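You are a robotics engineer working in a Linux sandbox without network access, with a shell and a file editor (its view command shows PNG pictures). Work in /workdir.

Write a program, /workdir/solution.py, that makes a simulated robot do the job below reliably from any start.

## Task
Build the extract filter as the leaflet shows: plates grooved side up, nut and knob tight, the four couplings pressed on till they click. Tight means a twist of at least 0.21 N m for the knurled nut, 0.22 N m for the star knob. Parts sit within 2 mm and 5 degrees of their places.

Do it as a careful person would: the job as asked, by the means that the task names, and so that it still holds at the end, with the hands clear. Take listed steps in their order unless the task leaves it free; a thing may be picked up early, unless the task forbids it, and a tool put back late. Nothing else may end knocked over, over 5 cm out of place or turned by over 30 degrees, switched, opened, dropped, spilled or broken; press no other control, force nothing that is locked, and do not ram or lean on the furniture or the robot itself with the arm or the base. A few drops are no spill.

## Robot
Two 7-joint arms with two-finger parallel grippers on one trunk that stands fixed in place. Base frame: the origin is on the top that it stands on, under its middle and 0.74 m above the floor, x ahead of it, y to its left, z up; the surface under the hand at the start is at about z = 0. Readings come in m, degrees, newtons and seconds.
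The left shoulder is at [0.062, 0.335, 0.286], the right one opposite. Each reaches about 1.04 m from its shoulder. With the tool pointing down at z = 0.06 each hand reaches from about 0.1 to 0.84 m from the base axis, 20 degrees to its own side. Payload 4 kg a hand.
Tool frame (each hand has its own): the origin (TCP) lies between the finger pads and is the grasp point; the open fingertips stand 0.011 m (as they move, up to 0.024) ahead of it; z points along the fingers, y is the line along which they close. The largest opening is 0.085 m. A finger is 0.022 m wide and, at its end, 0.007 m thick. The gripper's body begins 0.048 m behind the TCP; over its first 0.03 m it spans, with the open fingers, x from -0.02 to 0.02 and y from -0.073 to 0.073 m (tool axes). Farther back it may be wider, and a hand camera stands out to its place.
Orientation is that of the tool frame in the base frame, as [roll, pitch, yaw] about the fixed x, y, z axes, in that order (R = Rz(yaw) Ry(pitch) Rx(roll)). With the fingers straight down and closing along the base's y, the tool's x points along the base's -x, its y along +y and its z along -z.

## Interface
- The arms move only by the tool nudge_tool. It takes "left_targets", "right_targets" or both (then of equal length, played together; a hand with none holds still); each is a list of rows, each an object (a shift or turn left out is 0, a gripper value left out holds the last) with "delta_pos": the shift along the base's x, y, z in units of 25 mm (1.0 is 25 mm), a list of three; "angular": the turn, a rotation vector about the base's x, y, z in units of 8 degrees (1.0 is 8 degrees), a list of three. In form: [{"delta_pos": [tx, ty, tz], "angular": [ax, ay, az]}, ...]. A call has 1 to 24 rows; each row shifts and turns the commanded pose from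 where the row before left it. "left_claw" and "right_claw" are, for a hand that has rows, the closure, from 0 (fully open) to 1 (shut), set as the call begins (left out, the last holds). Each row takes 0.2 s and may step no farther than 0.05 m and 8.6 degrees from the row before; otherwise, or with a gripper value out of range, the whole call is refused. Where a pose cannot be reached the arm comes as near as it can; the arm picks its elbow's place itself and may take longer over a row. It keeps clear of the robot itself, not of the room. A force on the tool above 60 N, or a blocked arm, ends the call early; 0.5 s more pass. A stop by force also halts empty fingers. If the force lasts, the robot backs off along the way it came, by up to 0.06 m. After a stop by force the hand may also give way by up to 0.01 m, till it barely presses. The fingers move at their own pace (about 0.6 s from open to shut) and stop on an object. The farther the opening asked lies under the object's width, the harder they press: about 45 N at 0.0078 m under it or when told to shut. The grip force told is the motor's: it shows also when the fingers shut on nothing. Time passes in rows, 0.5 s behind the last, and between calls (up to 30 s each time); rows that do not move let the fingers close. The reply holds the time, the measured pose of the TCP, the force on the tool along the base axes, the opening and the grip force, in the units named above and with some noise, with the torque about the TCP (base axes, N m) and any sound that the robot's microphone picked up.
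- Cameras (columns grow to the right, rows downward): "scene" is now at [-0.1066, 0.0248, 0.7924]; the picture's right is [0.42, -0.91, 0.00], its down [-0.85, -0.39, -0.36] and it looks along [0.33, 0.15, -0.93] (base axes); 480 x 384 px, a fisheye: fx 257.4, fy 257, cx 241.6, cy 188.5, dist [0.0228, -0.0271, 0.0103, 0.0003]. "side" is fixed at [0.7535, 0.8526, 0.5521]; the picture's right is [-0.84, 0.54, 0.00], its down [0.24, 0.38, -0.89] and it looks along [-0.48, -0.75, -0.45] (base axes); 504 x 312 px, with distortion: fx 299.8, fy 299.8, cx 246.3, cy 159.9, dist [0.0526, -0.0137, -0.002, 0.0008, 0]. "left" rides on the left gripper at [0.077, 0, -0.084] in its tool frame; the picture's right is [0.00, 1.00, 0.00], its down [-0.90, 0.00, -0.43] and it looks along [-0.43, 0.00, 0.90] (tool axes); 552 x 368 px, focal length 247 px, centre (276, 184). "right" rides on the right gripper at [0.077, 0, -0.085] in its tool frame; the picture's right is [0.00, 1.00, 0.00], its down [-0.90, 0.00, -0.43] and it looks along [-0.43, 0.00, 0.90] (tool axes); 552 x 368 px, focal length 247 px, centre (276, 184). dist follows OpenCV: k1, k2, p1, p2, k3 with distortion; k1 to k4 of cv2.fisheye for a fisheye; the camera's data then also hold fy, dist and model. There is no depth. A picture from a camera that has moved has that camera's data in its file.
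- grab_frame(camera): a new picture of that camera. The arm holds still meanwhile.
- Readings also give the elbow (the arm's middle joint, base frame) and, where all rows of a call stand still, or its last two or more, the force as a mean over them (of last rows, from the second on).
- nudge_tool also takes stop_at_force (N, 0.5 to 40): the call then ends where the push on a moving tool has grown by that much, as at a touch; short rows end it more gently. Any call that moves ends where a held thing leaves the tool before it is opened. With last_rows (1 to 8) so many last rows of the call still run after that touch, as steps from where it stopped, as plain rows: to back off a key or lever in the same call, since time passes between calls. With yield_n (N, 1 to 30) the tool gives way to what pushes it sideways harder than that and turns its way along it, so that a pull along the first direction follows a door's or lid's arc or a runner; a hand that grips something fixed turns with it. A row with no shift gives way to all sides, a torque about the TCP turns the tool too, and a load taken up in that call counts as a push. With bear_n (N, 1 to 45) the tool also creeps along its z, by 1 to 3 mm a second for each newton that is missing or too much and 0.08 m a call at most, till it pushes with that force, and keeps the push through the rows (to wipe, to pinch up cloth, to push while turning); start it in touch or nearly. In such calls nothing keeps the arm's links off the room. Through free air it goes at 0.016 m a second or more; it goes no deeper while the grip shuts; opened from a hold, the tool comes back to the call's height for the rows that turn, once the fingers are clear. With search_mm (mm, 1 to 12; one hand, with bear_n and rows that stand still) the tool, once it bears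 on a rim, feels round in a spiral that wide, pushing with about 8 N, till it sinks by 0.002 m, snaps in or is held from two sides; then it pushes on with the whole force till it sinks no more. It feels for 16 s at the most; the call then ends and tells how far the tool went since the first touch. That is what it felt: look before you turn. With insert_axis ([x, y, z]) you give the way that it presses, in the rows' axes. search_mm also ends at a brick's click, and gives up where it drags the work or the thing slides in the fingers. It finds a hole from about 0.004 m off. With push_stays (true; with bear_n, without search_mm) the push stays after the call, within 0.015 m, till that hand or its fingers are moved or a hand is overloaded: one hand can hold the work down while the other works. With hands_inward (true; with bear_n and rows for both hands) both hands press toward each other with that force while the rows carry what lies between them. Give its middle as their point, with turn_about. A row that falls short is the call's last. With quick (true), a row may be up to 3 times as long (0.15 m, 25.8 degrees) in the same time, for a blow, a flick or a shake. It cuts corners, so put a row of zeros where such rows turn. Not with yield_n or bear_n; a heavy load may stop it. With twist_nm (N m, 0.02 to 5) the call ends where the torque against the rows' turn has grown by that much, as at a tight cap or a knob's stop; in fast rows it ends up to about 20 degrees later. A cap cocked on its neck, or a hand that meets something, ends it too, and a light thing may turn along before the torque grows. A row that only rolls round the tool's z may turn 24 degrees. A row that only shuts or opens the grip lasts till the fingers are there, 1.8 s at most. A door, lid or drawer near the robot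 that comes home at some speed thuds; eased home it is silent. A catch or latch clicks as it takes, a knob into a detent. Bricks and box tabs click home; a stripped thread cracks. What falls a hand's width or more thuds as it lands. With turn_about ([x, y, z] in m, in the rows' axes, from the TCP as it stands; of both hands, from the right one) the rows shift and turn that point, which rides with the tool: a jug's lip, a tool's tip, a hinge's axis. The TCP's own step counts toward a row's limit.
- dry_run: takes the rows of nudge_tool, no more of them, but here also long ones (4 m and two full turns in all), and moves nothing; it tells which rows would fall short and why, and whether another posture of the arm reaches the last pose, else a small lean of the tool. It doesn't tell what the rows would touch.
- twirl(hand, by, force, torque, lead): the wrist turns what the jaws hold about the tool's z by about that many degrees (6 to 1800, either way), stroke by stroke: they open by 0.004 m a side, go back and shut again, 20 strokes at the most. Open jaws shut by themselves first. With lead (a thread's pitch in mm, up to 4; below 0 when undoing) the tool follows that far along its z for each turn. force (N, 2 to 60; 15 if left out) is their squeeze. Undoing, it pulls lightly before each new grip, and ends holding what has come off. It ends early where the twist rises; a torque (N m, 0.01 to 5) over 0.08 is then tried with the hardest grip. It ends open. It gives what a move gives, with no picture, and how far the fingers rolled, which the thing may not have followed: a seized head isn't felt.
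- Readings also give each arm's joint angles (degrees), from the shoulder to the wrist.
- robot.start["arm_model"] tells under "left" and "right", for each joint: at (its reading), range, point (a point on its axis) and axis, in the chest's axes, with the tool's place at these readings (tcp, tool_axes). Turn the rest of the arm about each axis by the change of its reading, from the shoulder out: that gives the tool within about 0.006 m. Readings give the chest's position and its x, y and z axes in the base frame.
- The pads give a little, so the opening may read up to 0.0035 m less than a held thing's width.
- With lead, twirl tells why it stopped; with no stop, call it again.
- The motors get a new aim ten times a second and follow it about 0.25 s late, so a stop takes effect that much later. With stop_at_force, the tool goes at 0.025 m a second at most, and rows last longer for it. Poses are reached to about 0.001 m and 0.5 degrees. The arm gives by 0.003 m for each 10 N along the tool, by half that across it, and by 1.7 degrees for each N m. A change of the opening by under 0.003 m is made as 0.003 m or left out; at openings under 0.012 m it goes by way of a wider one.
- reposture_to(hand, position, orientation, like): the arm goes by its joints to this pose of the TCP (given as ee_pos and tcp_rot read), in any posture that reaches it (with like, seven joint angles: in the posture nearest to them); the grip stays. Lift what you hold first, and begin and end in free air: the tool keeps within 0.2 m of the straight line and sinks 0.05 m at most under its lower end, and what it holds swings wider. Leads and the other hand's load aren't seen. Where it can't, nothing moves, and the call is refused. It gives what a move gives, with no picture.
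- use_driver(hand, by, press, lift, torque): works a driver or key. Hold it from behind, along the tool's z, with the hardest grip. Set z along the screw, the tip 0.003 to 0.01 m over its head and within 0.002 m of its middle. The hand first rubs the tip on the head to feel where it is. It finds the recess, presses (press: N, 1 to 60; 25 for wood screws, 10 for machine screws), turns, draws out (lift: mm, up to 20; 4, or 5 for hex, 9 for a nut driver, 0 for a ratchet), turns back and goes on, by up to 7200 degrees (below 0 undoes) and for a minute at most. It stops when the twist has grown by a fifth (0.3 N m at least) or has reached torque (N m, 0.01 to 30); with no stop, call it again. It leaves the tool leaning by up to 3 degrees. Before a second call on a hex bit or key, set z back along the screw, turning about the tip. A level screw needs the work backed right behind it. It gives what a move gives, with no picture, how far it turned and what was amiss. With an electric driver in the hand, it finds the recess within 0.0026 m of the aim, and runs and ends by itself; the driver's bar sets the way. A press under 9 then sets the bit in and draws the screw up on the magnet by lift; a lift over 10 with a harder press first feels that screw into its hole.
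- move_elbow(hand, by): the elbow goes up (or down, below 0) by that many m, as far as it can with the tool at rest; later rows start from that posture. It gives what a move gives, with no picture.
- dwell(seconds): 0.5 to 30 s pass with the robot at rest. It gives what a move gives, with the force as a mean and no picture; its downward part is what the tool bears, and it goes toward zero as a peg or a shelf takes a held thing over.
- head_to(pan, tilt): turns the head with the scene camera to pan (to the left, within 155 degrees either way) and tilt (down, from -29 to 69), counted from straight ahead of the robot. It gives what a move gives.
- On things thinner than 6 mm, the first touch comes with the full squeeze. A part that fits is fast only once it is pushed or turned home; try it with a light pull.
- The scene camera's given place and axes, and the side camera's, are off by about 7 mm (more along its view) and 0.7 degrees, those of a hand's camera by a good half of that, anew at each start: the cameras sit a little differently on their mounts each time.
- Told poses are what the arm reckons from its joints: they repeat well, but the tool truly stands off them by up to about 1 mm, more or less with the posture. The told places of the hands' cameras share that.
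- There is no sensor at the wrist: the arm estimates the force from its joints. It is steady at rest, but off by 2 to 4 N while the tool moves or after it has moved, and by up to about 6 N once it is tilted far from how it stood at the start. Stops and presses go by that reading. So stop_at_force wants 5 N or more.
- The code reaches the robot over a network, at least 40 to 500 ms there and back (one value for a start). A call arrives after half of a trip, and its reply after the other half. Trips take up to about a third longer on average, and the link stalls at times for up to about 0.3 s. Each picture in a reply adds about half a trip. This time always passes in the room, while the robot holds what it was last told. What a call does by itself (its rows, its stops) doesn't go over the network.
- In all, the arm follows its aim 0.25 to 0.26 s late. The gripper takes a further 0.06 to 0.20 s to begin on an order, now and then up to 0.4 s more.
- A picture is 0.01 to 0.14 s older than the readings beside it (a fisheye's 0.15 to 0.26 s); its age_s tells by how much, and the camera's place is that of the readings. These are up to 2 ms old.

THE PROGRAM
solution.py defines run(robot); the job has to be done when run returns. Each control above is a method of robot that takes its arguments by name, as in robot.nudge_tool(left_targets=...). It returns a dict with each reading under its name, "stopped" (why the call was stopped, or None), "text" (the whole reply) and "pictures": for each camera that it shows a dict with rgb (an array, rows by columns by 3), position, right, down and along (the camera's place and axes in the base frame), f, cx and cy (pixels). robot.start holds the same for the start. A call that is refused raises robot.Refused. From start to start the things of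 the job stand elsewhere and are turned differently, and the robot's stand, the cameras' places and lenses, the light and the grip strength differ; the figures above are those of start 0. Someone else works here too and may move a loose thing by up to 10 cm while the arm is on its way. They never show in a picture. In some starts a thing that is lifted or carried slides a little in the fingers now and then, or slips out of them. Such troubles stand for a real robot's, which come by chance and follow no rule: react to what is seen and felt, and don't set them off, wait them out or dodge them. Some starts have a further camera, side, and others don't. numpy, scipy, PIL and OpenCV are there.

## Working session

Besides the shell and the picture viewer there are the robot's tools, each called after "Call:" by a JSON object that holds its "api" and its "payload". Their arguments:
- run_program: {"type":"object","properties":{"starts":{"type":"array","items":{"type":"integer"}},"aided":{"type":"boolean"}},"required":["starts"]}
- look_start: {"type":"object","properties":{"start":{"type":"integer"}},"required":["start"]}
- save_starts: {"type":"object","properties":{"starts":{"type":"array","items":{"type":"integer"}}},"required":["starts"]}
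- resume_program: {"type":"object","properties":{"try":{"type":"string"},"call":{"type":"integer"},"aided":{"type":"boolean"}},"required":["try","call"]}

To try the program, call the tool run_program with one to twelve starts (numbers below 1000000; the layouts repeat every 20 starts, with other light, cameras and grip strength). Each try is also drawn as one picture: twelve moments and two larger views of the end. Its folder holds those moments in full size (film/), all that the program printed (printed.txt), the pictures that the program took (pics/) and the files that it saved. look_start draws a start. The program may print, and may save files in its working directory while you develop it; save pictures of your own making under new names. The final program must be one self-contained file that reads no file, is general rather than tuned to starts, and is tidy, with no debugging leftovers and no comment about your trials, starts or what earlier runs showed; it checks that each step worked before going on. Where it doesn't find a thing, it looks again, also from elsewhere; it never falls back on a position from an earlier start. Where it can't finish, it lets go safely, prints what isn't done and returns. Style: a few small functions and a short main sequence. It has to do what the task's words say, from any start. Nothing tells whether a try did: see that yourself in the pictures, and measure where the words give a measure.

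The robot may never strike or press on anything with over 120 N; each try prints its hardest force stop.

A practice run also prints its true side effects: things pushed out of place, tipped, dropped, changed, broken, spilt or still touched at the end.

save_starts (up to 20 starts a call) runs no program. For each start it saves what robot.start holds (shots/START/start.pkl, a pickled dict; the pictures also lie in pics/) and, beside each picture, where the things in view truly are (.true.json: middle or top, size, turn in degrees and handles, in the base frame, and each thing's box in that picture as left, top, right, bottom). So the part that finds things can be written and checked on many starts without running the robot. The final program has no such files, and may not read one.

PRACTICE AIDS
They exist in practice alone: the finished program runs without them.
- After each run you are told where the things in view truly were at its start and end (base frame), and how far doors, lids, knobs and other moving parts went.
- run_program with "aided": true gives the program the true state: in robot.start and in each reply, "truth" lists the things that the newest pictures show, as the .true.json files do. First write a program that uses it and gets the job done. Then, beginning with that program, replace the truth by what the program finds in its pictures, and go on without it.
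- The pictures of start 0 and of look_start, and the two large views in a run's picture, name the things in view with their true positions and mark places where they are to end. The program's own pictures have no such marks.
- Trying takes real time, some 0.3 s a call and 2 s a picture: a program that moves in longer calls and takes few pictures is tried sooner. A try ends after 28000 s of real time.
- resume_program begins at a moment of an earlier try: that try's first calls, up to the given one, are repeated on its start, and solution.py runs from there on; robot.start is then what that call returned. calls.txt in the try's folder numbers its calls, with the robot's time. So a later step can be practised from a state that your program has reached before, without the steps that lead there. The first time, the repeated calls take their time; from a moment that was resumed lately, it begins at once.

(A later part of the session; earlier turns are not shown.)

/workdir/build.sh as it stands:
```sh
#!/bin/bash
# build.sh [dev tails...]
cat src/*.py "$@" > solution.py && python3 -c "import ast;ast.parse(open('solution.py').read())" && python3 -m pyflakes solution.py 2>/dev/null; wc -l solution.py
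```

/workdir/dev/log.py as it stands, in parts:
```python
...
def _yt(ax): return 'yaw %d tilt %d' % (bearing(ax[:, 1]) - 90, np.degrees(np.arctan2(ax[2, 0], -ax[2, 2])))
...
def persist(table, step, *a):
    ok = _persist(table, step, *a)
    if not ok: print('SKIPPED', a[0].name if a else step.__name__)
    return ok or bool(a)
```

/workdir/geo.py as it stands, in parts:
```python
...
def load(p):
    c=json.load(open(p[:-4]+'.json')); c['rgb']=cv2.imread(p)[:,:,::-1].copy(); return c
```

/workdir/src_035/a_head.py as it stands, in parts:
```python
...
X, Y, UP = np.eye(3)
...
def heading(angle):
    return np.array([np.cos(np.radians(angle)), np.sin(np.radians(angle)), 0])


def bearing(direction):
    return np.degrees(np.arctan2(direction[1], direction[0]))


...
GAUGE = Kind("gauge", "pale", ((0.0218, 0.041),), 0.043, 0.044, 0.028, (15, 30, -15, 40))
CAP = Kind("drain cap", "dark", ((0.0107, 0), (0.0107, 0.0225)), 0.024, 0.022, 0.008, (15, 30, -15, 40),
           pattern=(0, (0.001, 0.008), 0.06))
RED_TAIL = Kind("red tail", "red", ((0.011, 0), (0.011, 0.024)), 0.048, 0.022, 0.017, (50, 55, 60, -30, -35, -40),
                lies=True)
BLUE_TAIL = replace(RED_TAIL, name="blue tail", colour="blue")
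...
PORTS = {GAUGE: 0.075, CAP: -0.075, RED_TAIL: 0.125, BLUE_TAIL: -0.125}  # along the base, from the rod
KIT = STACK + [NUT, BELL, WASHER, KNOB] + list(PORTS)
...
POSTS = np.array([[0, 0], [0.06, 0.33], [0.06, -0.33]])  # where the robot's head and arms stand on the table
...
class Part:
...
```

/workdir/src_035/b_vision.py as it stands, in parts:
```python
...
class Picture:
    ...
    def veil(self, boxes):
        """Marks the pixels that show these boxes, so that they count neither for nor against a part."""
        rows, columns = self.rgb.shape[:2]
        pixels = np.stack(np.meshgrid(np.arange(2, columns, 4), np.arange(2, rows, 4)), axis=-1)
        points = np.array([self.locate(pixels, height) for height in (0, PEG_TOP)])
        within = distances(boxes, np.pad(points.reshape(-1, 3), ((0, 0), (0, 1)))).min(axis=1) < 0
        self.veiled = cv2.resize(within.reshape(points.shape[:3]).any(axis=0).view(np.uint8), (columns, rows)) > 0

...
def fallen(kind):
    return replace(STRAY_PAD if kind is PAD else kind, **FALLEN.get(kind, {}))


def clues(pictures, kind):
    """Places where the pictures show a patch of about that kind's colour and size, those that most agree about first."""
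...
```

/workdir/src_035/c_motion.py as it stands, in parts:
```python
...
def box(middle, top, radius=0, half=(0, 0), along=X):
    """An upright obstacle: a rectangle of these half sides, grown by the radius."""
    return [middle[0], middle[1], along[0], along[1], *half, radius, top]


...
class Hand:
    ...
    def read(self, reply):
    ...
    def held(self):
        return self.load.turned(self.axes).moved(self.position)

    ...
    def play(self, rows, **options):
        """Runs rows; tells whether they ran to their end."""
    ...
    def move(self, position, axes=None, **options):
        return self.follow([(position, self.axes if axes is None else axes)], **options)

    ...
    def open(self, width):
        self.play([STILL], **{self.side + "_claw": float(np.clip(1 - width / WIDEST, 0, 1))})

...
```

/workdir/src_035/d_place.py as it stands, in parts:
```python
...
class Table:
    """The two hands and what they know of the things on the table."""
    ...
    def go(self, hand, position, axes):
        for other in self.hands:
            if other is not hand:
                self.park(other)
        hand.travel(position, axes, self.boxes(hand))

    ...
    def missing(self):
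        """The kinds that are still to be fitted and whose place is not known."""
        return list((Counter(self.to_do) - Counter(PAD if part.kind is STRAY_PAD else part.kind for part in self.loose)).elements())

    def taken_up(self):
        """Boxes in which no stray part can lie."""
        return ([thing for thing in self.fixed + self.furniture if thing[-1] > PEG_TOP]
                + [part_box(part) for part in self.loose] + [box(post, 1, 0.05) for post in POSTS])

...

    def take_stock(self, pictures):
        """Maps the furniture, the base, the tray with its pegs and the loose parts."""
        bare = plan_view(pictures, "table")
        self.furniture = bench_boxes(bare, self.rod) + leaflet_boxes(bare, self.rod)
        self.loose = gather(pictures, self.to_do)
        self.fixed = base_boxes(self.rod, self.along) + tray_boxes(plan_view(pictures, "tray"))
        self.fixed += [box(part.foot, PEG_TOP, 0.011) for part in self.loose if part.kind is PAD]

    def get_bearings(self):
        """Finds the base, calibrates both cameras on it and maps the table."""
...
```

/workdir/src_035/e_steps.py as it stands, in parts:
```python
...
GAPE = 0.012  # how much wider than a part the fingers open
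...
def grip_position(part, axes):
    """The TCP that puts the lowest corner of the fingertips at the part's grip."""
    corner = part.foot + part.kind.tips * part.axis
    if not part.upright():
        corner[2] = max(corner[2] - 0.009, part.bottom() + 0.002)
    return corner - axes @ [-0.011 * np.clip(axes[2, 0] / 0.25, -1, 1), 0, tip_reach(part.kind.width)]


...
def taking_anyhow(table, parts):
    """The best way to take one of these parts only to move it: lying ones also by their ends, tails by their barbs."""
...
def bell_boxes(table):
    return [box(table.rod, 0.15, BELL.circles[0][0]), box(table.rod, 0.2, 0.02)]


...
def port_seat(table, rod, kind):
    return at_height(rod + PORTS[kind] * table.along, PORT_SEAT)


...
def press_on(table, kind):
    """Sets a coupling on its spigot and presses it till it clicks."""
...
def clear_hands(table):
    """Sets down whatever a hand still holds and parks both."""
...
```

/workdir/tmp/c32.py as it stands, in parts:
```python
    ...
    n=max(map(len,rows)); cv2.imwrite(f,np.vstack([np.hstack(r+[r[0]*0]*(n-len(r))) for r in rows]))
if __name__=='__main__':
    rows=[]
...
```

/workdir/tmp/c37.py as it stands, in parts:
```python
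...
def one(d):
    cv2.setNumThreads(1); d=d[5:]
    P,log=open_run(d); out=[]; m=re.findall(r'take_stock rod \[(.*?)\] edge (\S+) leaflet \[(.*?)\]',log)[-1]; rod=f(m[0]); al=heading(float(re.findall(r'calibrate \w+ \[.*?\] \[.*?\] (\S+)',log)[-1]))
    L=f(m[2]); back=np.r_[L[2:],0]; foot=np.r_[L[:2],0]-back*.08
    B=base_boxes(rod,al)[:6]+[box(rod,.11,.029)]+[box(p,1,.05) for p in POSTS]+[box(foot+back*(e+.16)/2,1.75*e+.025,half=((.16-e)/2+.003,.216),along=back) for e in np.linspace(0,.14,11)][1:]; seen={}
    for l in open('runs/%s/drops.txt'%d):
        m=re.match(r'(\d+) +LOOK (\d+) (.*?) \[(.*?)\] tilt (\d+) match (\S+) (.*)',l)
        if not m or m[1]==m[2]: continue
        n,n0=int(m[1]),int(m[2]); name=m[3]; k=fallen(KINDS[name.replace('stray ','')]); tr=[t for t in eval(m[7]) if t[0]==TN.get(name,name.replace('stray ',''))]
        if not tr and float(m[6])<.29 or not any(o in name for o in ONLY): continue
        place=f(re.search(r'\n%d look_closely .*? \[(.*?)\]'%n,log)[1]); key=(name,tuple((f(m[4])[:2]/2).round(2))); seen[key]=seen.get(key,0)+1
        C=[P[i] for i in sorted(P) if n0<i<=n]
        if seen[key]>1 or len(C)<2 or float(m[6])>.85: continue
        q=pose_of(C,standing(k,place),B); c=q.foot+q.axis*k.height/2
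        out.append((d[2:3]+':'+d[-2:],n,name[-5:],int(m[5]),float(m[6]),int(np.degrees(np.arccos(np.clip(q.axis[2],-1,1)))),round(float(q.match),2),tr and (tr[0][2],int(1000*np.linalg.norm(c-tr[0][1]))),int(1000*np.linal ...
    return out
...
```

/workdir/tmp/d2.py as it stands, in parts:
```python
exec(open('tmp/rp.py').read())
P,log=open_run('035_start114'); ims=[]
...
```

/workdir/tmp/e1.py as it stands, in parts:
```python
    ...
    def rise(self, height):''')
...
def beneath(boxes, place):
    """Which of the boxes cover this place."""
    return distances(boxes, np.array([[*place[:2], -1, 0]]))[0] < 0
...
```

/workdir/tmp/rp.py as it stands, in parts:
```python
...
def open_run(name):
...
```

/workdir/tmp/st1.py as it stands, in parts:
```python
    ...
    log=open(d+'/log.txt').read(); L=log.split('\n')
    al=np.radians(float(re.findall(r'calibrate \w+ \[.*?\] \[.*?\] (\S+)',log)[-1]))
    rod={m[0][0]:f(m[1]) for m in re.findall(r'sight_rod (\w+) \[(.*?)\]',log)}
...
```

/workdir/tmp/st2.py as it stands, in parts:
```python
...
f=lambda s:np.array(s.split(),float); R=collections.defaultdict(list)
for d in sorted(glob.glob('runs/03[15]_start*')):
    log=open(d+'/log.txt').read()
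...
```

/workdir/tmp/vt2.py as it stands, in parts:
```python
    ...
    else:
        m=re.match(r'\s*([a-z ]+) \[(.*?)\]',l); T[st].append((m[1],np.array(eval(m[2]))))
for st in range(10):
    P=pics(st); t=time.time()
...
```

```bash
cd /workdir; export OMP_NUM_THREADS=1; sed -i '2a _s=sub\ndef sub(f,a,b): _s(f,(a,b))' tmp/e1.py; python3 tmp/e1.py && cat > tmp/t4.py <<'E'
# take_stock regression on the surveys of runs 031/035, and clue ranks in 035:114
exec(open('tmp/rp.py').read())
from multiprocessing import Pool
f=lambda s:np.array(s.split(),float)
def table_of(log):
    t=Table.__new__(Table); t.to_do=list(KIT); t.rod=f(re.findall(r'take_stock rod \[(.*?)\]',log)[-1]); t.along=heading(float(re.findall(r'calibrate \w+ \[.*?\] \[.*?\] (\S+)',log)[-1])); return t
def one(d):
    cv2.setNumThreads(1); P,log=open_run(d[5:]); t=table_of(log); pics=[P[k] for k in sorted(P)[:6]]; t.take_stock(pics)
    old=re.findall(r'\n   ([a-z ]+) \[(.*?)\]',log[:log.rindex('take_stock')].rsplit(' gather ',1)[1])
    new=[(p.kind.name,p.foot[:2].round(2),round(float(p.match),2)) for p in t.loose if not any(n==p.kind.name and np.linalg.norm(f(x)-p.foot)<.01 for n,x in old)]
    return d[5:],len(t.loose),len(old),[k.name for k in t.missing()],new
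if __name__=='__main__':
    with Pool(2) as p:
        for r in p.map(one,sorted(glob.glob('runs/03[15]_start*')),1):
            if r[3] or r[4]: print(*r)
E
timeout 500 python3 tmp/t4.py
cat > tmp/d3.py <<'E'
exec(open('tmp/t4.py').read().split("def one")[0])
P,log=open_run('035_start114'); t=table_of(log); t.take_stock([P[k] for k in sorted(P)[:6]]); t.loose=[p for p in t.loose if p.kind.lies]; t.fixed+=bell_boxes(t)+[box(port_seat(t,t.rod,GAUGE),.075,.022)]
for lo,hi in ((575,608),(681,708)):
    pics=[P[k] for k in sorted(P) if lo<k<=hi]
    for p in pics: p.veil(t.taken_up())
    print([x[:2].round(3).tolist() for x in clues(pics,CAP) if not beneath(t.taken_up(),x).any() and abs(x-t.rod)[0]<.4 and abs(x-t.rod)[1]<.58])
E
timeout 200 python3 tmp/d3.py
```

```text
035_start118 19 19 [] [('drain cap', array([-0.02,  0.3 ]), 1.0)]
[[0.048, -0.041], [0.048, -0.041], [0.047, -0.04], [0.047, -0.04], [0.051, -0.041], [0.051, -0.041], [0.051, -0.043], [0.051, -0.043], [0.048, -0.036], [0.048, -0.036], [0.041, -0.043], [0.041, -0.043], [0.293, 0.049], [0.293, 0.049], [0.293, 0.049], [0.293, 0.049], [0.289, 0.049], [0.289, 0.049], [0.195, -0.05], [0.195, -0.05], [0.189, -0.001], [0.189, -0.001], [0.184, 0.037], [0.184, 0.037]]
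[[0.048, -0.037], [0.048, -0.037], [0.047, -0.041], [0.047, -0.041], [0.289, 0.075], [0.289, 0.075], [0.29, 0.025], [0.29, 0.025], [0.186, 0.066], [0.186, 0.066], [-0.021, -0.345], [-0.021, -0.345], [0.289, -0.164], [0.289, -0.164]]
```

```bash
cd /workdir; export OMP_NUM_THREADS=1; cat > dev/exp36.py <<'E'


_let_go = let_go; _E = open('exp.txt', 'w')
def _e(*a): print(_N[0], *a, file=_E, flush=True)
def let_go(hand):
    if hand.load.kind.lies and _COCK[0] and hand.held().foot[2] < .043 and hand.held().foot[2] > .03:
        foot = hand.held().foot; hand.move(hand.position + (0.0405 - foot[2]) * UP)
        d = heading(bearing(np.cross(hand.axes[:, 1], UP))) * _COCK[0]
        hand.play([{"delta_pos": list(d / 5 / .025)}] * 5); _e('cock', hand.load.kind.name, _COCK[0], (hand.held().foot - foot).round(4), hand.force); _COCK[0] = 0
    _let_go(hand)
_COCK = [0]
_ch = click_home
def click_home(table, hand, seated):
    n = _N[0]; r = _ch(table, hand, seated); _e('click', seated.kind.name, r, n); return r
def _run(robot):
    table = Table(robot); table.get_bearings(); persist(table, make_room); table.fixed += bell_boxes(table)
    rng = np.random.default_rng(int(table.rod[0] * 1e6))
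    for kind in PORTS:
        _COCK[0] = rng.choice([-.006, -.004, .004, .006]) if kind is RED_TAIL else rng.choice([0, .005, -.005]) if kind is BLUE_TAIL else 0
        try: press_on(table, kind); _e(kind.name, 'ok')
        except Setback as s: _e(kind.name, 'FAILED', s); clear_hands(table)
    for post in [(0, 0), (0, 0), list(POSTS)[1 + rng.integers(2)]]:
        a = rng.uniform(-100, 100) if post == (0, 0) else rng.uniform(-180, 180); axis = heading(a + rng.choice([0, 90, 180]))
        mid = np.array([*post, .0107]) + heading(a) * (POSTS[post] + .0105); p = Part(fallen(CAP), mid - .0112 * axis, axis)
        ease, hand, part, axes = taking_anyhow(table, [p])
        if ease < -14 or beneath(table.taken_up(), mid).any(): _e('post', post, int(a), 'ease', round(ease, 1)); continue
        try:
            hand.open(part.kind.width + GAPE); pos = grip_position(part, axes); table.go(hand, pos + .07 * UP, axes); r = hand.approach(pos, axes)
            _e('post', post, int(a), 'ease', round(ease, 1), _yt(axes), r, ((hand.position - pos) * 1000).round(), str(hand.reply['stopped'])[:70], hand.reply['text'][:0]); hand.rise(.08)
        except Setback as s: _e('post', post, int(a), 'ease', round(ease, 1), s)
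    clear_hands(table)
E
./build.sh dev/log.py; timeout 250 python3 tmp/fake.py 30 2>&1 | tail -3; ./build.sh dev/log.py dev/exp36.py
```

```text
1382 solution.py
  File "<string>", line 1215, in press_on
  File "<string>", line 27, in require
Setback: the red tail did not click
1413 solution.py
```

```bash
cd /workdir; cat tmp/fake.py | cut -c1-260
```

```text
# kinematic smoke test of the built solution.py (vision stubbed after the stock-taking)
import os,sys,traceback
exec(open('tmp/pl.py').read().split("if __name__")[0])
st=int(sys.argv[1]); t0,P=table_of(st,'022')
os.chdir('tmp'); exec(open('../solution.py').read())
class R:
    class Refused(Exception): pass
    def __init__(s):
        s.start=pickle.load(open('../shots/%d/start.pkl'%(st%20),'rb')); s.r={k:v for k,v in s.start.items() if k!='pictures'}; s.n=0; s.r['time_s']=0
    def set(s,side,p,ax):
        s.r[side+'_ee_pos']=list(p); s.r[side+'_tcp_rot']=list(Rotation.from_matrix(ax).as_euler('xyz',degrees=True)); s.r[side+'_joint angles']=list(s.H[side].posture(p,ax)[0])
    def nudge_tool(s,**k):
        side='left' if 'left_targets' in k else 'right'; p=np.array(s.r[side+'_ee_pos']); ax=turn('xyz',s.r[side+'_tcp_rot']); s.n+=1
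        assert 0<len(k[side+'_targets'])<=24; import json; json.dumps(k)
        for row in k[side+'_targets']:
            d,a=np.array(row.get('delta_pos',[0,0,0]))*.025,np.array(row.get('angular',[0,0,0]))*8; assert np.linalg.norm(d)<=.05 and np.linalg.norm(a)<=(8.6 if 'delta_pos' in row else 24)
            p=p+d; ax=Rotation.from_rotvec(a,degrees=True).as_matrix()@ax
        s.set(side,p,ax); h=s.H[side]
        if side+'_claw' in k: s.r[side+'_opening']=.085*(1-k[side+'_claw'])
        if h.load: s.r[side+'_opening']=h.load.kind.width
        elif side+'_claw' in k and s.next: s.r[side+'_opening']=s.next; s.next=None
        s.r[side+'_finger_force']=5
        return dict(s.r,stopped=None,heard='snap' if s.r[side+'_opening']==0 and s.n%7==0 else '')
    def twirl(s,**k): return dict(s.r,stopped='twist',**{'fingers rolled':900})
    def reposture_to(s,hand,position,orientation,like): s.set(hand,np.array(position),turn('xyz',orientation)); return dict(s.r,stopped=None)
r=R(); r.next=None; t=Table(r); r.H={h.side:h for h in t.hands}
K={k.name:k for k in KIT}
t.rod,t.along,t.furniture,t.fixed=t0.rod,t0.along,t0.furniture,t0.fixed; t.loose=[Part(K[p.kind.name],p.foot,p.axis) for p in t0.loose]
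for h,g in zip(t.hands,t0.hands): h.rod,h.rod_axes=t.rod,g.rod_axes
Hand.look=lambda h:None; fit=lambda pic,p,*a,**k:replace(p,match=1); laid_out=lambda pic,k,m:[replace(p,kind=k) for p in t.loose if p.kind.name==k.name][0]
def is_there(pic,p): r.next=p.kind.width; return True
_st0=start_thread; start_thread=lambda h:_st0(h) or True
make_room(t)
while t.to_do: STEPS[t.to_do[0]](t,t.to_do[0]); t.to_do.pop(0)
clear_hands(t); print(st,'ok',r.n,'calls',open('log.txt').read().count('LOGERR'),'log errors')
```

```bash
cd /workdir; export OMP_NUM_THREADS=1; sed -i "s/s.r\[side+'_opening'\]==0 and/s.r[side+'_opening']<.014 and/" tmp/fake.py; ./build.sh dev/log.py; timeout 250 python3 tmp/fake.py 30 2>&1 | tail -3; grep -a "placing" tmp/log.txt | tail -4; ./build.sh dev/log.py dev/exp36.py
```

```text
1382 solution.py
30 ok 417 calls 0 log errors
0 placing right 23.9 yaw -250 tilt 0
0 placing right 27.3 yaw -220 tilt 15
0 placing right 41.1 yaw -140 tilt -15
0 placing right 19.3 yaw -59 tilt 30
1413 solution.py
```

Call:
{"api": "run_program", "payload": {"starts": [20,21,22,23,24,25,26,27,36,38], "aided": true}}

```text
start 20: the program ran to its end; ended at 466 s after 227 calls; force stops 0; side effects: none; picture: runs/036_start20/film.png
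truly, at the start (base frame, m): outlet plate middle [0.262, -0.102, 0.005], turned 9.0 degrees; filter pad middle [0.226, 0.486, 0.019], turned -95.0 degrees; inlet plate middle [0.018, -0.226, 0.005], turned 73.0 degrees; filter pad middle [0.218, 0.398, 0.019], turned -95.0 degrees; outlet plate middle [0.409, -0.135, 0.005], turned 78.0 degrees; filter pad middle [0.21, 0.31, 0.019], turned -95.0 degrees; inlet plate middle [0.127, 0.208, 0.005], turned 64.0 degrees; filter pad middle [0.302, 0.434, 0.019], turned -95.0 degrees; outlet plate middle [0.112, -0.044, 0.005], turned -75.0 degrees; filter pad middle [0.293, 0.347, 0.019], turned -95.0 degrees; pressure disc middle [0.266, -0.245, 0.005], turned 150.0 degrees; filter bell middle [0.532, -0.192, 0.068], turned 133.0 degrees; sealing washer middle [0.461, -0.298, 0.004], turned -111.0 degrees; knurled nut middle [0.167, 0.062, 0.007], turned 64.0 degrees; star knob middle [0.394, -0.389, 0.013], turned -110.0 degrees; inlet tail middle [0.411, 0.437, 0.011], turned -135.0 degrees
truly, at the end (base frame, m): outlet plate middle [0.262, -0.102, 0.005], turned 9.0 degrees; filter pad middle [0.226, 0.486, 0.019], turned -95.0 degrees; inlet plate middle [0.018, -0.226, 0.005], turned 73.0 degrees; filter pad middle [0.218, 0.398, 0.019], turned -95.0 degrees; outlet plate middle [0.409, -0.135, 0.005], turned 78.0 degrees; filter pad middle [0.21, 0.31, 0.019], turned -95.0 degrees; inlet plate middle [0.127, 0.208, 0.005], turned 64.0 degrees; filter pad middle [0.302, 0.434, 0.019], turned -95.0 degrees; outlet plate middle [0.112, -0.044, 0.005], turned -75.0 degrees; filter pad middle [0.293, 0.347, 0.019], turned -95.0 degrees; pressure disc middle [0.266, -0.245, 0.005], turned 150.0 degrees; filter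 bell middle [0.532, -0.192, 0.068], turned 133.0 degrees; sealing washer middle [0.461, -0.298, 0.004], turned -111.0 degrees; knurled nut middle [0.167, 0.062, 0.007], turned 64.0 degrees; star knob middle [0.394, -0.389, 0.013], turned -110.0 degrees; inlet tail middle [0.29, 0.236, 0.057], turned 53.0 degrees

start 21: the program ran to its end; ended at 462 s after 218 calls; force stops 0; side effects: none; picture: runs/036_start21/film.png
truly, at the start (base frame, m): outlet plate middle [0.045, -0.197, 0.005], turned 16.0 degrees; filter pad middle [0.178, 0.371, 0.019], turned -74.0 degrees; inlet plate middle [0.201, -0.156, 0.005], turned 92.0 degrees; filter pad middle [0.201, 0.286, 0.019], turned -74.0 degrees; outlet plate middle [0.242, -0.354, 0.005], turned 63.0 degrees; filter pad middle [0.225, 0.201, 0.019], turned -74.0 degrees; inlet plate middle [0.392, 0.06, 0.005], turned -126.0 degrees; filter pad middle [0.266, 0.35, 0.019], turned -74.0 degrees; outlet plate middle [0.486, -0.375, 0.005], turned 66.0 degrees; filter pad middle [0.29, 0.265, 0.019], turned -74.0 degrees; pressure disc middle [0.351, -0.372, 0.005], turned -15.0 degrees; filter bell middle [0.378, -0.203, 0.068], turned -64.0 degrees; sealing washer middle [0.334, -0.282, 0.004], turned -111.0 degrees; knurled nut middle [0.156, -0.034, 0.007], turned -18.0 degrees; star knob middle [0.406, -0.05, 0.013], turned 179.0 degrees; inlet tail middle [0.532, 0.452, 0.011], turned -49.0 degrees
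truly, at the end (base frame, m): outlet plate middle [0.045, -0.197, 0.005], turned 16.0 degrees; filter pad middle [0.178, 0.371, 0.019], turned -74.0 degrees; inlet plate middle [0.201, -0.156, 0.005], turned 92.0 degrees; filter pad middle [0.201, 0.286, 0.019], turned -74.0 degrees; outlet plate middle [0.242, -0.354, 0.005], turned 63.0 degrees; filter pad middle [0.225, 0.201, 0.019], turned -74.0 degrees; inlet plate middle [0.392, 0.06, 0.005], turned -126.0 degrees; filter pad middle [0.266, 0.35, 0.019], turned -74.0 degrees; outlet plate middle [0.486, -0.375, 0.005], turned 66.0 degrees; filter pad middle [0.29, 0.265, 0.019], turned -74.0 degrees; pressure disc middle [0.351, -0.372, 0.005], turned -15.0 degrees; filter bell middle [0.378, -0.203, 0.068], turned -64.0 degrees; sealing washer middle [0.334, -0.282, 0.004], turned -111.0 degrees; knurled nut middle [0.156, -0.034, 0.007], turned -18.0 degrees; star knob middle [0.406, -0.05, 0.013], turned 179.0 degrees; inlet tail middle [0.532, 0.452, 0.011], turned -49.0 degrees

start 22: the program ran to its end; ended at 517 s after 257 calls; force stops 0; side effects: none; picture: runs/036_start22/film.png
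truly, at the start (base frame, m): outlet plate middle [0.372, -0.152, 0.005], turned 148.0 degrees; filter pad middle [0.246, 0.433, 0.019], turned -90.0 degrees; inlet plate middle [0.252, -0.172, 0.005], turned 70.0 degrees; filter pad middle [0.246, 0.345, 0.019], turned -90.0 degrees; outlet plate middle [0.181, -0.347, 0.005], turned -48.0 degrees; filter pad middle [0.247, 0.257, 0.019], turned -90.0 degrees; inlet plate middle [0.195, -0.028, 0.005], turned 115.0 degrees; filter pad middle [0.326, 0.39, 0.019], turned -90.0 degrees; outlet plate middle [0.071, -0.097, 0.005], turned -175.0 degrees; filter pad middle [0.326, 0.302, 0.019], turned -90.0 degrees; pressure disc middle [0.386, -0.378, 0.005], turned -23.0 degrees; filter bell middle [0.388, -0.003, 0.068], turned -46.0 degrees; sealing washer middle [0.215, -0.262, 0.004], turned -171.0 degrees; knurled nut middle [0.288, -0.245, 0.007], turned -8.0 degrees; star knob middle [0.468, -0.47, 0.013], turned 107.0 degrees; inlet tail middle [0.554, 0.218, 0.011], turned -142.0 degrees
truly, at the end (base frame, m): outlet plate middle [0.372, -0.152, 0.005], turned 148.0 degrees; filter pad middle [0.246, 0.433, 0.019], turned -90.0 degrees; inlet plate middle [0.252, -0.172, 0.005], turned 70.0 degrees; filter pad middle [0.246, 0.345, 0.019], turned -90.0 degrees; outlet plate middle [0.181, -0.347, 0.005], turned -48.0 degrees; filter pad middle [0.247, 0.257, 0.019], turned -90.0 degrees; inlet plate middle [0.195, -0.028, 0.005], turned 115.0 degrees; filter pad middle [0.326, 0.39, 0.019], turned -90.0 degrees; outlet plate middle [0.071, -0.097, 0.005], turned -175.0 degrees; filter pad middle [0.326, 0.302, 0.019], turned -90.0 degrees; pressure disc middle [0.386, -0.378, 0.005], turned -23.0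 degrees; filter bell middle [0.388, -0.003, 0.068], turned -46.0 degrees; sealing washer middle [0.215, -0.262, 0.004], turned -171.0 degrees; knurled nut middle [0.288, -0.245, 0.007], turned -8.0 degrees; star knob middle [0.468, -0.47, 0.013], turned 107.0 degrees; inlet tail middle [0.29, 0.135, 0.057], turned 84.0 degrees

start 23: the program ran to its end; ended at 465 s after 223 calls; force stops 0; side effects: none; picture: runs/036_start23/film.png
truly, at the start (base frame, m): outlet plate middle [0.121, 0.217, 0.005], turned -8.0 degrees; filter pad middle [0.202, 0.556, 0.019], turned -93.0 degrees; inlet plate middle [0.118, 0.078, 0.005], turned -163.0 degrees; filter pad middle [0.196, 0.468, 0.019], turned -93.0 degrees; outlet plate middle [0.19, -0.318, 0.005], turned 42.0 degrees; filter pad middle [0.191, 0.38, 0.019], turned -93.0 degrees; inlet plate middle [0.009, -0.094, 0.005], turned -82.0 degrees; filter pad middle [0.279, 0.507, 0.019], turned -93.0 degrees; outlet plate middle [0.376, -0.004, 0.005], turned 70.0 degrees; filter pad middle [0.273, 0.419, 0.019], turned -93.0 degrees; pressure disc middle [0.273, -0.216, 0.005], turned -128.0 degrees; filter bell middle [0.333, -0.313, 0.068], turned 92.0 degrees; sealing washer middle [0.301, -0.059, 0.004], turned 64.0 degrees; knurled nut middle [0.343, 0.118, 0.007], turned 2.0 degrees; star knob middle [0.227, -0.084, 0.013], turned 34.0 degrees; inlet tail middle [0.016, 0.447, 0.011], turned -51.0 degrees
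truly, at the end (base frame, m): outlet plate middle [0.121, 0.217, 0.005], turned -8.0 degrees; filter pad middle [0.202, 0.556, 0.019], turned -93.0 degrees; inlet plate middle [0.118, 0.078, 0.005], turned -163.0 degrees; filter pad middle [0.196, 0.468, 0.019], turned -93.0 degrees; outlet plate middle [0.19, -0.318, 0.005], turned 42.0 degrees; filter pad middle [0.191, 0.38, 0.019], turned -93.0 degrees; inlet plate middle [0.009, -0.094, 0.005], turned -82.0 degrees; filter pad middle [0.279, 0.507, 0.019], turned -93.0 degrees; outlet plate middle [0.376, -0.004, 0.005], turned 70.0 degrees; filter pad middle [0.273, 0.419, 0.019], turned -93.0 degrees; pressure disc middle [0.273, -0.216, 0.005], turned -128.0 degrees; filter bell middle [0.333, -0.313, 0.068], turned 92.0 degrees; sealing washer middle [0.301, -0.059, 0.004], turned 64.0 degrees; knurled nut middle [0.343, 0.118, 0.007], turned 2.0 degrees; star knob middle [0.227, -0.084, 0.013], turned 34.0 degrees; inlet tail middle [0.24, 0.285, 0.056], turned 85.0 degrees

start 24: the program ran to its end; ended at 581 s after 273 calls; force stops 1, the hardest at 60 N; side effects: none; picture: runs/036_start24/film.png
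truly, at the start (base frame, m): outlet plate middle [0.201, 0.095, 0.005], turned -82.0 degrees; filter pad middle [0.309, 0.559, 0.019], turned -97.0 degrees; inlet plate middle [0.39, 0.065, 0.005], turned -127.0 degrees; filter pad middle [0.299, 0.471, 0.019], turned -97.0 degrees; outlet plate middle [0.117, 0.039, 0.005], turned 75.0 degrees; filter pad middle [0.289, 0.384, 0.019], turned -97.0 degrees; inlet plate middle [0.294, -0.085, 0.005], turned -85.0 degrees; filter pad middle [0.383, 0.506, 0.019], turned -97.0 degrees; outlet plate middle [0.391, -0.073, 0.005], turned -8.0 degrees; filter pad middle [0.373, 0.419, 0.019], turned -97.0 degrees; pressure disc middle [0.078, -0.164, 0.005], turned -136.0 degrees; filter bell middle [0.574, -0.292, 0.068], turned 62.0 degrees; sealing washer middle [0.365, -0.424, 0.004], turned 130.0 degrees; knurled nut middle [0.39, -0.182, 0.007], turned 117.0 degrees; star knob middle [0.461, -0.219, 0.013], turned 92.0 degrees; inlet tail middle [0.12, 0.245, 0.011], turned 177.0 degrees
truly, at the end (base frame, m): outlet plate middle [0.201, 0.095, 0.005], turned -82.0 degrees; filter pad middle [0.309, 0.559, 0.019], turned -97.0 degrees; inlet plate middle [0.39, 0.065, 0.005], turned -127.0 degrees; filter pad middle [0.299, 0.471, 0.019], turned -97.0 degrees; outlet plate middle [0.117, 0.039, 0.005], turned 75.0 degrees; filter pad middle [0.289, 0.384, 0.019], turned -97.0 degrees; inlet plate middle [0.294, -0.085, 0.005], turned -85.0 degrees; filter pad middle [0.383, 0.506, 0.019], turned -97.0 degrees; outlet plate middle [0.391, -0.073, 0.005], turned -8.0 degrees; filter pad middle [0.373, 0.419, 0.019], turned -97.0 degrees; pressure disc middle [0.078, -0.164, 0.005], turned -136.0 degrees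; filter bell middle [0.574, -0.292, 0.068], turned 62.0 degrees; sealing washer middle [0.365, -0.424, 0.004], turned 130.0 degrees; knurled nut middle [0.39, -0.182, 0.007], turned 117.0 degrees; star knob middle [0.461, -0.219, 0.013], turned 92.0 degrees; inlet tail middle [0.29, 0.235, 0.056], turned 81.0 degrees

start 25: the program ran to its end; ended at 416 s after 215 calls; force stops 0; side effects: none; picture: runs/036_start25/film.png
truly, at the start (base frame, m): outlet plate middle [0.186, 0.008, 0.005], turned -174.0 degrees; filter pad middle [0.246, 0.395, 0.019], turned -91.0 degrees; inlet plate middle [0.538, -0.261, 0.005], turned 78.0 degrees; filter pad middle [0.244, 0.307, 0.019], turned -91.0 degrees; outlet plate middle [0.596, -0.394, 0.005], turned 21.0 degrees; filter pad middle [0.243, 0.219, 0.019], turned -91.0 degrees; inlet plate middle [0.196, -0.342, 0.005], turned 136.0 degrees; filter pad middle [0.325, 0.349, 0.019], turned -91.0 degrees; outlet plate middle [0.397, -0.316, 0.005], turned 171.0 degrees; filter pad middle [0.323, 0.261, 0.019], turned -91.0 degrees; pressure disc middle [0.185, -0.488, 0.005], turned 161.0 degrees; filter bell middle [0.416, -0.132, 0.068], turned -113.0 degrees; sealing washer middle [0.284, -0.167, 0.004], turned -89.0 degrees; knurled nut middle [0.428, -0.024, 0.007], turned 142.0 degrees; star knob middle [0.22, -0.164, 0.013], turned -13.0 degrees; inlet tail middle [0.552, 0.279, 0.011], turned 106.0 degrees
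truly, at the end (base frame, m): outlet plate middle [0.186, 0.008, 0.005], turned -174.0 degrees; filter pad middle [0.246, 0.395, 0.019], turned -91.0 degrees; inlet plate middle [0.538, -0.261, 0.005], turned 78.0 degrees; filter pad middle [0.244, 0.307, 0.019], turned -91.0 degrees; outlet plate middle [0.596, -0.394, 0.005], turned 21.0 degrees; filter pad middle [0.243, 0.219, 0.019], turned -91.0 degrees; inlet plate middle [0.196, -0.342, 0.005], turned 136.0 degrees; filter pad middle [0.325, 0.349, 0.019], turned -91.0 degrees; outlet plate middle [0.397, -0.316, 0.005], turned 171.0 degrees; filter pad middle [0.323, 0.261, 0.019], turned -91.0 degrees; pressure disc middle [0.185, -0.488, 0.005], turned 161.0 degrees; filter bell middle [0.416, -0.132, 0.068], turned -113.0 degrees; knurled nut middle [0.428, -0.024, 0.007], turned 142.0 degrees; star knob middle [0.22, -0.164, 0.013], turned -13.0 degrees; inlet tail middle [0.29, 0.135, 0.056], turned 72.0 degrees; pressure gauge middle [0.29, 0.085, 0.053], turned 86.0 degrees

start 26: the program ran to its end; ended at 468 s after 249 calls; force stops 0; side effects: none; picture: runs/036_start26/film.png
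truly, at the start (base frame, m): outlet plate middle [0.197, -0.211, 0.005], turned 132.0 degrees; filter pad middle [0.186, 0.404, 0.019], turned -96.0 degrees; inlet plate middle [0.152, -0.451, 0.005], turned -3.0 degrees; filter pad middle [0.177, 0.317, 0.019], turned -96.0 degrees; outlet plate middle [0.578, -0.38, 0.005], turned -60.0 degrees; filter pad middle [0.168, 0.229, 0.019], turned -96.0 degrees; inlet plate middle [0.423, 0.009, 0.005], turned -36.0 degrees; filter pad middle [0.261, 0.352, 0.019], turned -96.0 degrees; outlet plate middle [0.059, -0.214, 0.005], turned -65.0 degrees; filter pad middle [0.252, 0.265, 0.019], turned -96.0 degrees; pressure disc middle [0.362, -0.493, 0.005], turned 123.0 degrees; filter bell middle [0.316, -0.205, 0.068], turned 19.0 degrees; sealing washer middle [0.414, -0.273, 0.004], turned -139.0 degrees; knurled nut middle [0.442, -0.075, 0.007], turned 18.0 degrees; star knob middle [0.333, -0.381, 0.013], turned 154.0 degrees; inlet tail middle [0.413, 0.147, 0.011], turned 97.0 degrees
truly, at the end (base frame, m): outlet plate middle [0.197, -0.211, 0.005], turned 132.0 degrees; filter pad middle [0.186, 0.404, 0.019], turned -96.0 degrees; inlet plate middle [0.152, -0.451, 0.005], turned -3.0 degrees; filter pad middle [0.177, 0.317, 0.019], turned -96.0 degrees; outlet plate middle [0.578, -0.38, 0.005], turned -60.0 degrees; filter pad middle [0.168, 0.229, 0.019], turned -96.0 degrees; inlet plate middle [0.423, 0.009, 0.005], turned -36.0 degrees; filter pad middle [0.261, 0.352, 0.019], turned -96.0 degrees; outlet plate middle [0.059, -0.214, 0.005], turned -65.0 degrees; filter pad middle [0.252, 0.265, 0.019], turned -96.0 degrees; pressure disc middle [0.362, -0.493, 0.005], turned 123.0 degrees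; filter bell middle [0.316, -0.205, 0.068], turned 19.0 degrees; sealing washer middle [0.414, -0.273, 0.004], turned -139.0 degrees; knurled nut middle [0.442, -0.075, 0.007], turned 18.0 degrees; star knob middle [0.333, -0.381, 0.013], turned 154.0 degrees; inlet tail middle [0.29, 0.135, 0.056], turned 30.0 degrees

start 27: the program ran to its end; ended at 488 s after 243 calls; force stops 0; side effects: none; picture: runs/036_start27/film.png
truly, at the start (base frame, m): outlet plate middle [0.166, -0.026, 0.005], turned 137.0 degrees; filter pad middle [0.227, 0.376, 0.019], turned -64.0 degrees; inlet plate middle [0.131, -0.152, 0.005], turned -103.0 degrees; filter pad middle [0.265, 0.297, 0.019], turned -64.0 degrees; outlet plate middle [0.215, -0.348, 0.005], turned 32.0 degrees; filter pad middle [0.303, 0.218, 0.019], turned -64.0 degrees; inlet plate middle [0.476, -0.363, 0.005], turned -104.0 degrees; filter pad middle [0.318, 0.371, 0.019], turned -64.0 degrees; outlet plate middle [0.184, -0.502, 0.005], turned 9.0 degrees; filter pad middle [0.356, 0.292, 0.019], turned -64.0 degrees; pressure disc middle [0.313, -0.215, 0.005], turned 156.0 degrees; filter bell middle [0.35, -0.338, 0.068], turned -96.0 degrees; sealing washer middle [0.362, 0.003, 0.004], turned 128.0 degrees; knurled nut middle [0.45, -0.074, 0.007], turned 86.0 degrees; star knob middle [0.016, -0.104, 0.013], turned 39.0 degrees; inlet tail middle [0.433, 0.009, 0.011], turned 69.0 degrees
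truly, at the end (base frame, m): outlet plate middle [0.166, -0.026, 0.005], turned 137.0 degrees; filter pad middle [0.227, 0.376, 0.019], turned -64.0 degrees; inlet plate middle [0.131, -0.152, 0.005], turned -103.0 degrees; filter pad middle [0.265, 0.297, 0.019], turned -64.0 degrees; outlet plate middle [0.215, -0.348, 0.005], turned 32.0 degrees; filter pad middle [0.303, 0.218, 0.019], turned -64.0 degrees; inlet plate middle [0.476, -0.363, 0.005], turned -104.0 degrees; filter pad middle [0.318, 0.371, 0.019], turned -64.0 degrees; outlet plate middle [0.184, -0.502, 0.005], turned 9.0 degrees; filter pad middle [0.356, 0.292, 0.019], turned -64.0 degrees; pressure disc middle [0.313, -0.215, 0.005], turned 156.0 degrees; filter bell middle [0.35, -0.338, 0.068], turned -96.0 degrees; sealing washer middle [0.362, 0.003, 0.004], turned 128.0 degrees; knurled nut middle [0.45, -0.074, 0.007], turned 86.0 degrees; star knob middle [0.016, -0.104, 0.013], turned 39.0 degrees; inlet tail middle [0.29, 0.135, 0.057], turned 31.0 degrees

start 36: the program ran to its end; ended at 532 s after 278 calls; force stops 0; side effects: none; picture: runs/036_start36/film.png
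truly, at the start (base frame, m): outlet plate middle [0.112, 0.127, 0.005], turned 3.0 degrees; filter pad middle [0.222, 0.544, 0.019], turned -103.0 degrees; inlet plate middle [0.263, -0.213, 0.005], turned -23.0 degrees; filter pad middle [0.203, 0.458, 0.019], turned -103.0 degrees; outlet plate middle [0.611, -0.2, 0.005], turned -82.0 degrees; filter pad middle [0.184, 0.372, 0.019], turned -103.0 degrees; inlet plate middle [0.42, -0.395, 0.005], turned 143.0 degrees; filter pad middle [0.291, 0.483, 0.019], turned -103.0 degrees; outlet plate middle [0.503, -0.169, 0.005], turned 84.0 degrees; filter pad middle [0.271, 0.398, 0.019], turned -103.0 degrees; pressure disc middle [0.405, -0.277, 0.005], turned 178.0 degrees; filter bell middle [0.406, 0.082, 0.068], turned -12.0 degrees; sealing washer middle [0.256, -0.375, 0.004], turned 90.0 degrees; knurled nut middle [0.212, -0.066, 0.007], turned -72.0 degrees; star knob middle [0.37, -0.162, 0.013], turned 36.0 degrees; inlet tail middle [0.218, 0.179, 0.011], turned -14.0 degrees
truly, at the end (base frame, m): outlet plate middle [0.112, 0.127, 0.005], turned 3.0 degrees; filter pad middle [0.222, 0.544, 0.019], turned -103.0 degrees; inlet plate middle [0.263, -0.213, 0.005], turned -23.0 degrees; filter pad middle [0.203, 0.458, 0.019], turned -103.0 degrees; outlet plate middle [0.611, -0.2, 0.005], turned -82.0 degrees; filter pad middle [0.184, 0.372, 0.019], turned -103.0 degrees; inlet plate middle [0.42, -0.395, 0.005], turned 143.0 degrees; filter pad middle [0.291, 0.483, 0.019], turned -103.0 degrees; outlet plate middle [0.503, -0.169, 0.005], turned 84.0 degrees; filter pad middle [0.271, 0.398, 0.019], turned -103.0 degrees; pressure disc middle [0.405, -0.277, 0.005], turned 178.0 degrees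; filter bell middle [0.406, 0.082, 0.068], turned -12.0 degrees; sealing washer middle [0.256, -0.375, 0.004], turned 90.0 degrees; knurled nut middle [0.212, -0.066, 0.007], turned -72.0 degrees; star knob middle [0.37, -0.162, 0.013], turned 36.0 degrees; inlet tail middle [0.29, 0.235, 0.057], turned 54.0 degrees

start 38: the program ran to its end; ended at 604 s after 275 calls; force stops 0; side effects: none; picture: runs/036_start38/film.png
truly, at the start (base frame, m): outlet plate middle [0.219, -0.318, 0.005], turned 148.0 degrees; inlet plate middle [0.154, 0.057, 0.005], turned 68.0 degrees; filter pad middle [0.182, 0.405, 0.019], turned -94.0 degrees; outlet plate middle [0.028, -0.222, 0.005], turned -125.0 degrees; filter pad middle [0.175, 0.317, 0.019], turned -94.0 degrees; inlet plate middle [0.251, -0.152, 0.005], turned -179.0 degrees; filter pad middle [0.265, 0.443, 0.019], turned -94.0 degrees; outlet plate middle [0.117, -0.141, 0.005], turned 81.0 degrees; filter pad middle [0.258, 0.355, 0.019], turned -94.0 degrees; pressure disc middle [0.412, -0.264, 0.005], turned 172.0 degrees; filter bell middle [0.349, -0.033, 0.068], turned -9.0 degrees; sealing washer middle [0.473, -0.218, 0.004], turned -5.0 degrees; knurled nut middle [0.098, -0.441, 0.007], turned 154.0 degrees; star knob middle [0.324, -0.281, 0.013], turned -142.0 degrees; inlet tail middle [0.371, 0.448, 0.011], turned 39.0 degrees; pressure gauge middle [0.487, 0.415, 0.021], turned 149.0 degrees
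truly, at the end (base frame, m):
```

```bash
cd /workdir; for d in runs/036_start*; do echo "== ${d#runs/036_start}: $(grep -av 'post' $d/exp.txt | grep -av 'click gauge True\|click drain cap True\|gauge ok\|cap ok\|tail ok' | sed -E 's/ +/ /g; s/ tail//; s/\[[^]]*\] \[[^]]*\]//' | tr '\n' ';')"; grep -a post $d/exp.txt | sed -E 's/ +/ /g' | cut -c1-150; done; python3 tmp/st1.py 036 'red tail' 'blue tail' | sed -E 's/\(.*\)//' | tr '\n' ' '
```

```text
== 20: 166 cock red -0.004 ;184 click red True 168;190 blue FAILED the blue tail has moved;
200 post (0, 0) 73 ease -50.1
206 post (0, 0) 30 ease -9.8 yaw -149 tilt -40 False [ 0. 0. 37.] None 
218 post (0.06, -0.33) 29 ease 5.1 the left hand did not reach its place
== 21: 144 red FAILED the hand did not get down to the red tail;191 click blue True 174;
191 post (0, 0) -79 ease -52.1
196 post (0, 0) -49 ease 4.2 yaw -229 tilt -50 False [-0. -0. 28.] None 
209 post (0.06, 0.33) -121 ease 5.4 the right arm found no way to its place
== 22: 113 drain cap FAILED the drain cap has moved;157 cock red -0.006 ;174 click red True 159;210 cock blue 0.005 ;230 click blue True 212;
230 post (0, 0) 72 ease -43.1
241 post (0, 0) 14 ease -9.6 yaw -165 tilt -40 False [-0. -0. 39.] None 
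250 post (0.06, 0.33) 109 ease -1.7 the right arm found no way to its place
== 23: 167 cock red -0.006 ;184 click red True 169;190 blue FAILED the blue tail has moved;
202 post (0, 0) 17 ease 4.2 yaw 17 tilt 49 True [ 1. -1. -0.] None 
207 post (0, 0) 8 ease 4.2 yaw 8 tilt 49 False [-0. 1. 29.] None 
216 post (0.06, -0.33) 29 ease 7.8 the left arm found no way to its place
== 24: 172 cock red -0.004 ;191 click red True 174;230 cock blue 0.005 ;250 click blue True 232;
254 post (0, 0) 39 ease 6.4 yaw -140 tilt -40 True [-1. -0. -1.] None 
258 post (0, 0) 39 ease 4.2 yaw -140 tilt -50 True [ 0. -0. -0.] None 
264 post (0.06, 0.33) 71 ease 2.8 the right arm found no way to its place
== 25: 158 cock red 0.004 ;177 click red True 160;182 blue FAILED the blue tail is not where it was;
189 post (0, 0) 92 ease -50.3
195 post (0, 0) -14 ease -4.4 yaw -14 tilt 54 False [-0. -0. 32.] None 
206 post (0.06, -0.33) 35 ease 5.2 the left arm found no way to its place
== 26: 150 cock red 0.006 ;171 click red True 152;226 click blue True 210;
231 post (0, 0) 27 ease 4.2 yaw -152 tilt -50 False [-0. 0. 29.] None 
232 post (0, 0) 62 ease -28.2
242 post (0.06, -0.33) 93 ease 0.6 the left arm found no way to its place
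== 27: 153 cock red 0.006 ;172 click red True 155;209 click blue True 192;
215 post (0, 0) -43 ease 1.0 yaw -43 tilt 59 False [-1. 0. 31.] None 
224 post (0, 0) 3 ease -5.0 yaw -176 tilt -29 False [ 0. -1. 36.] None 
235 post (0.06, -0.33) -112 ease -1.0 the left arm found no way to its place
== 36: 196 cock red 0.004 ;212 click red True 198;231 cock blue -0.005 ;251 click blue True 233;
254 post (0, 0) -31 ease 4.2 yaw -211 tilt -50 True [ 1. -0. -1.] None 
259 post (0, 0) -55 ease 4.2 yaw -235 tilt -50 False [-0. -0. 28.] None 
272 post (0.06, 0.33) 79 ease -2.7 the left hand did not reach its place
== 38: 68 gauge FAILED the gauge is not in the fingers;158 cock red 0.004 ;177 click red True 160;218 cock blue 0.005 ;237 click blue True 220;
245 post (0, 0) -54 ease -1.1 yaw -54 tilt 59 False [ 0. 0. 30.] None 
255 post (0, 0) 4 ease -12.1 yaw -175 tilt -34 False [-0. 1. 40.] None 
267 post (0.06, -0.33) -111 ease -1.0 the left arm found no way to its place
red tail 036:20 t-41   snap@ 28.6 036:22 t-40   snap@ 17.8 036:23 t-41   snap@ 25.6 036:24 t-40   snap@ 1.3 036:25 t-39   snap@ 38.7 036:26 t55   snap@ 27.2 036:27 t60   snap@ 18.6 036:36 t-39   snap@ 16.4 036:38 t50   snap@ 22.2 blue tail 036:21 t54   snap@ 23.5 036:22 t51   snap@ 28.8 036:24 t51   snap@ 23.0 036:26 t-40   snap@ 22.3 036:27 t50   snap@ 20.6 036:36 t59   snap@ 27.7 036:38 t-42   snap@ 34.0 
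```

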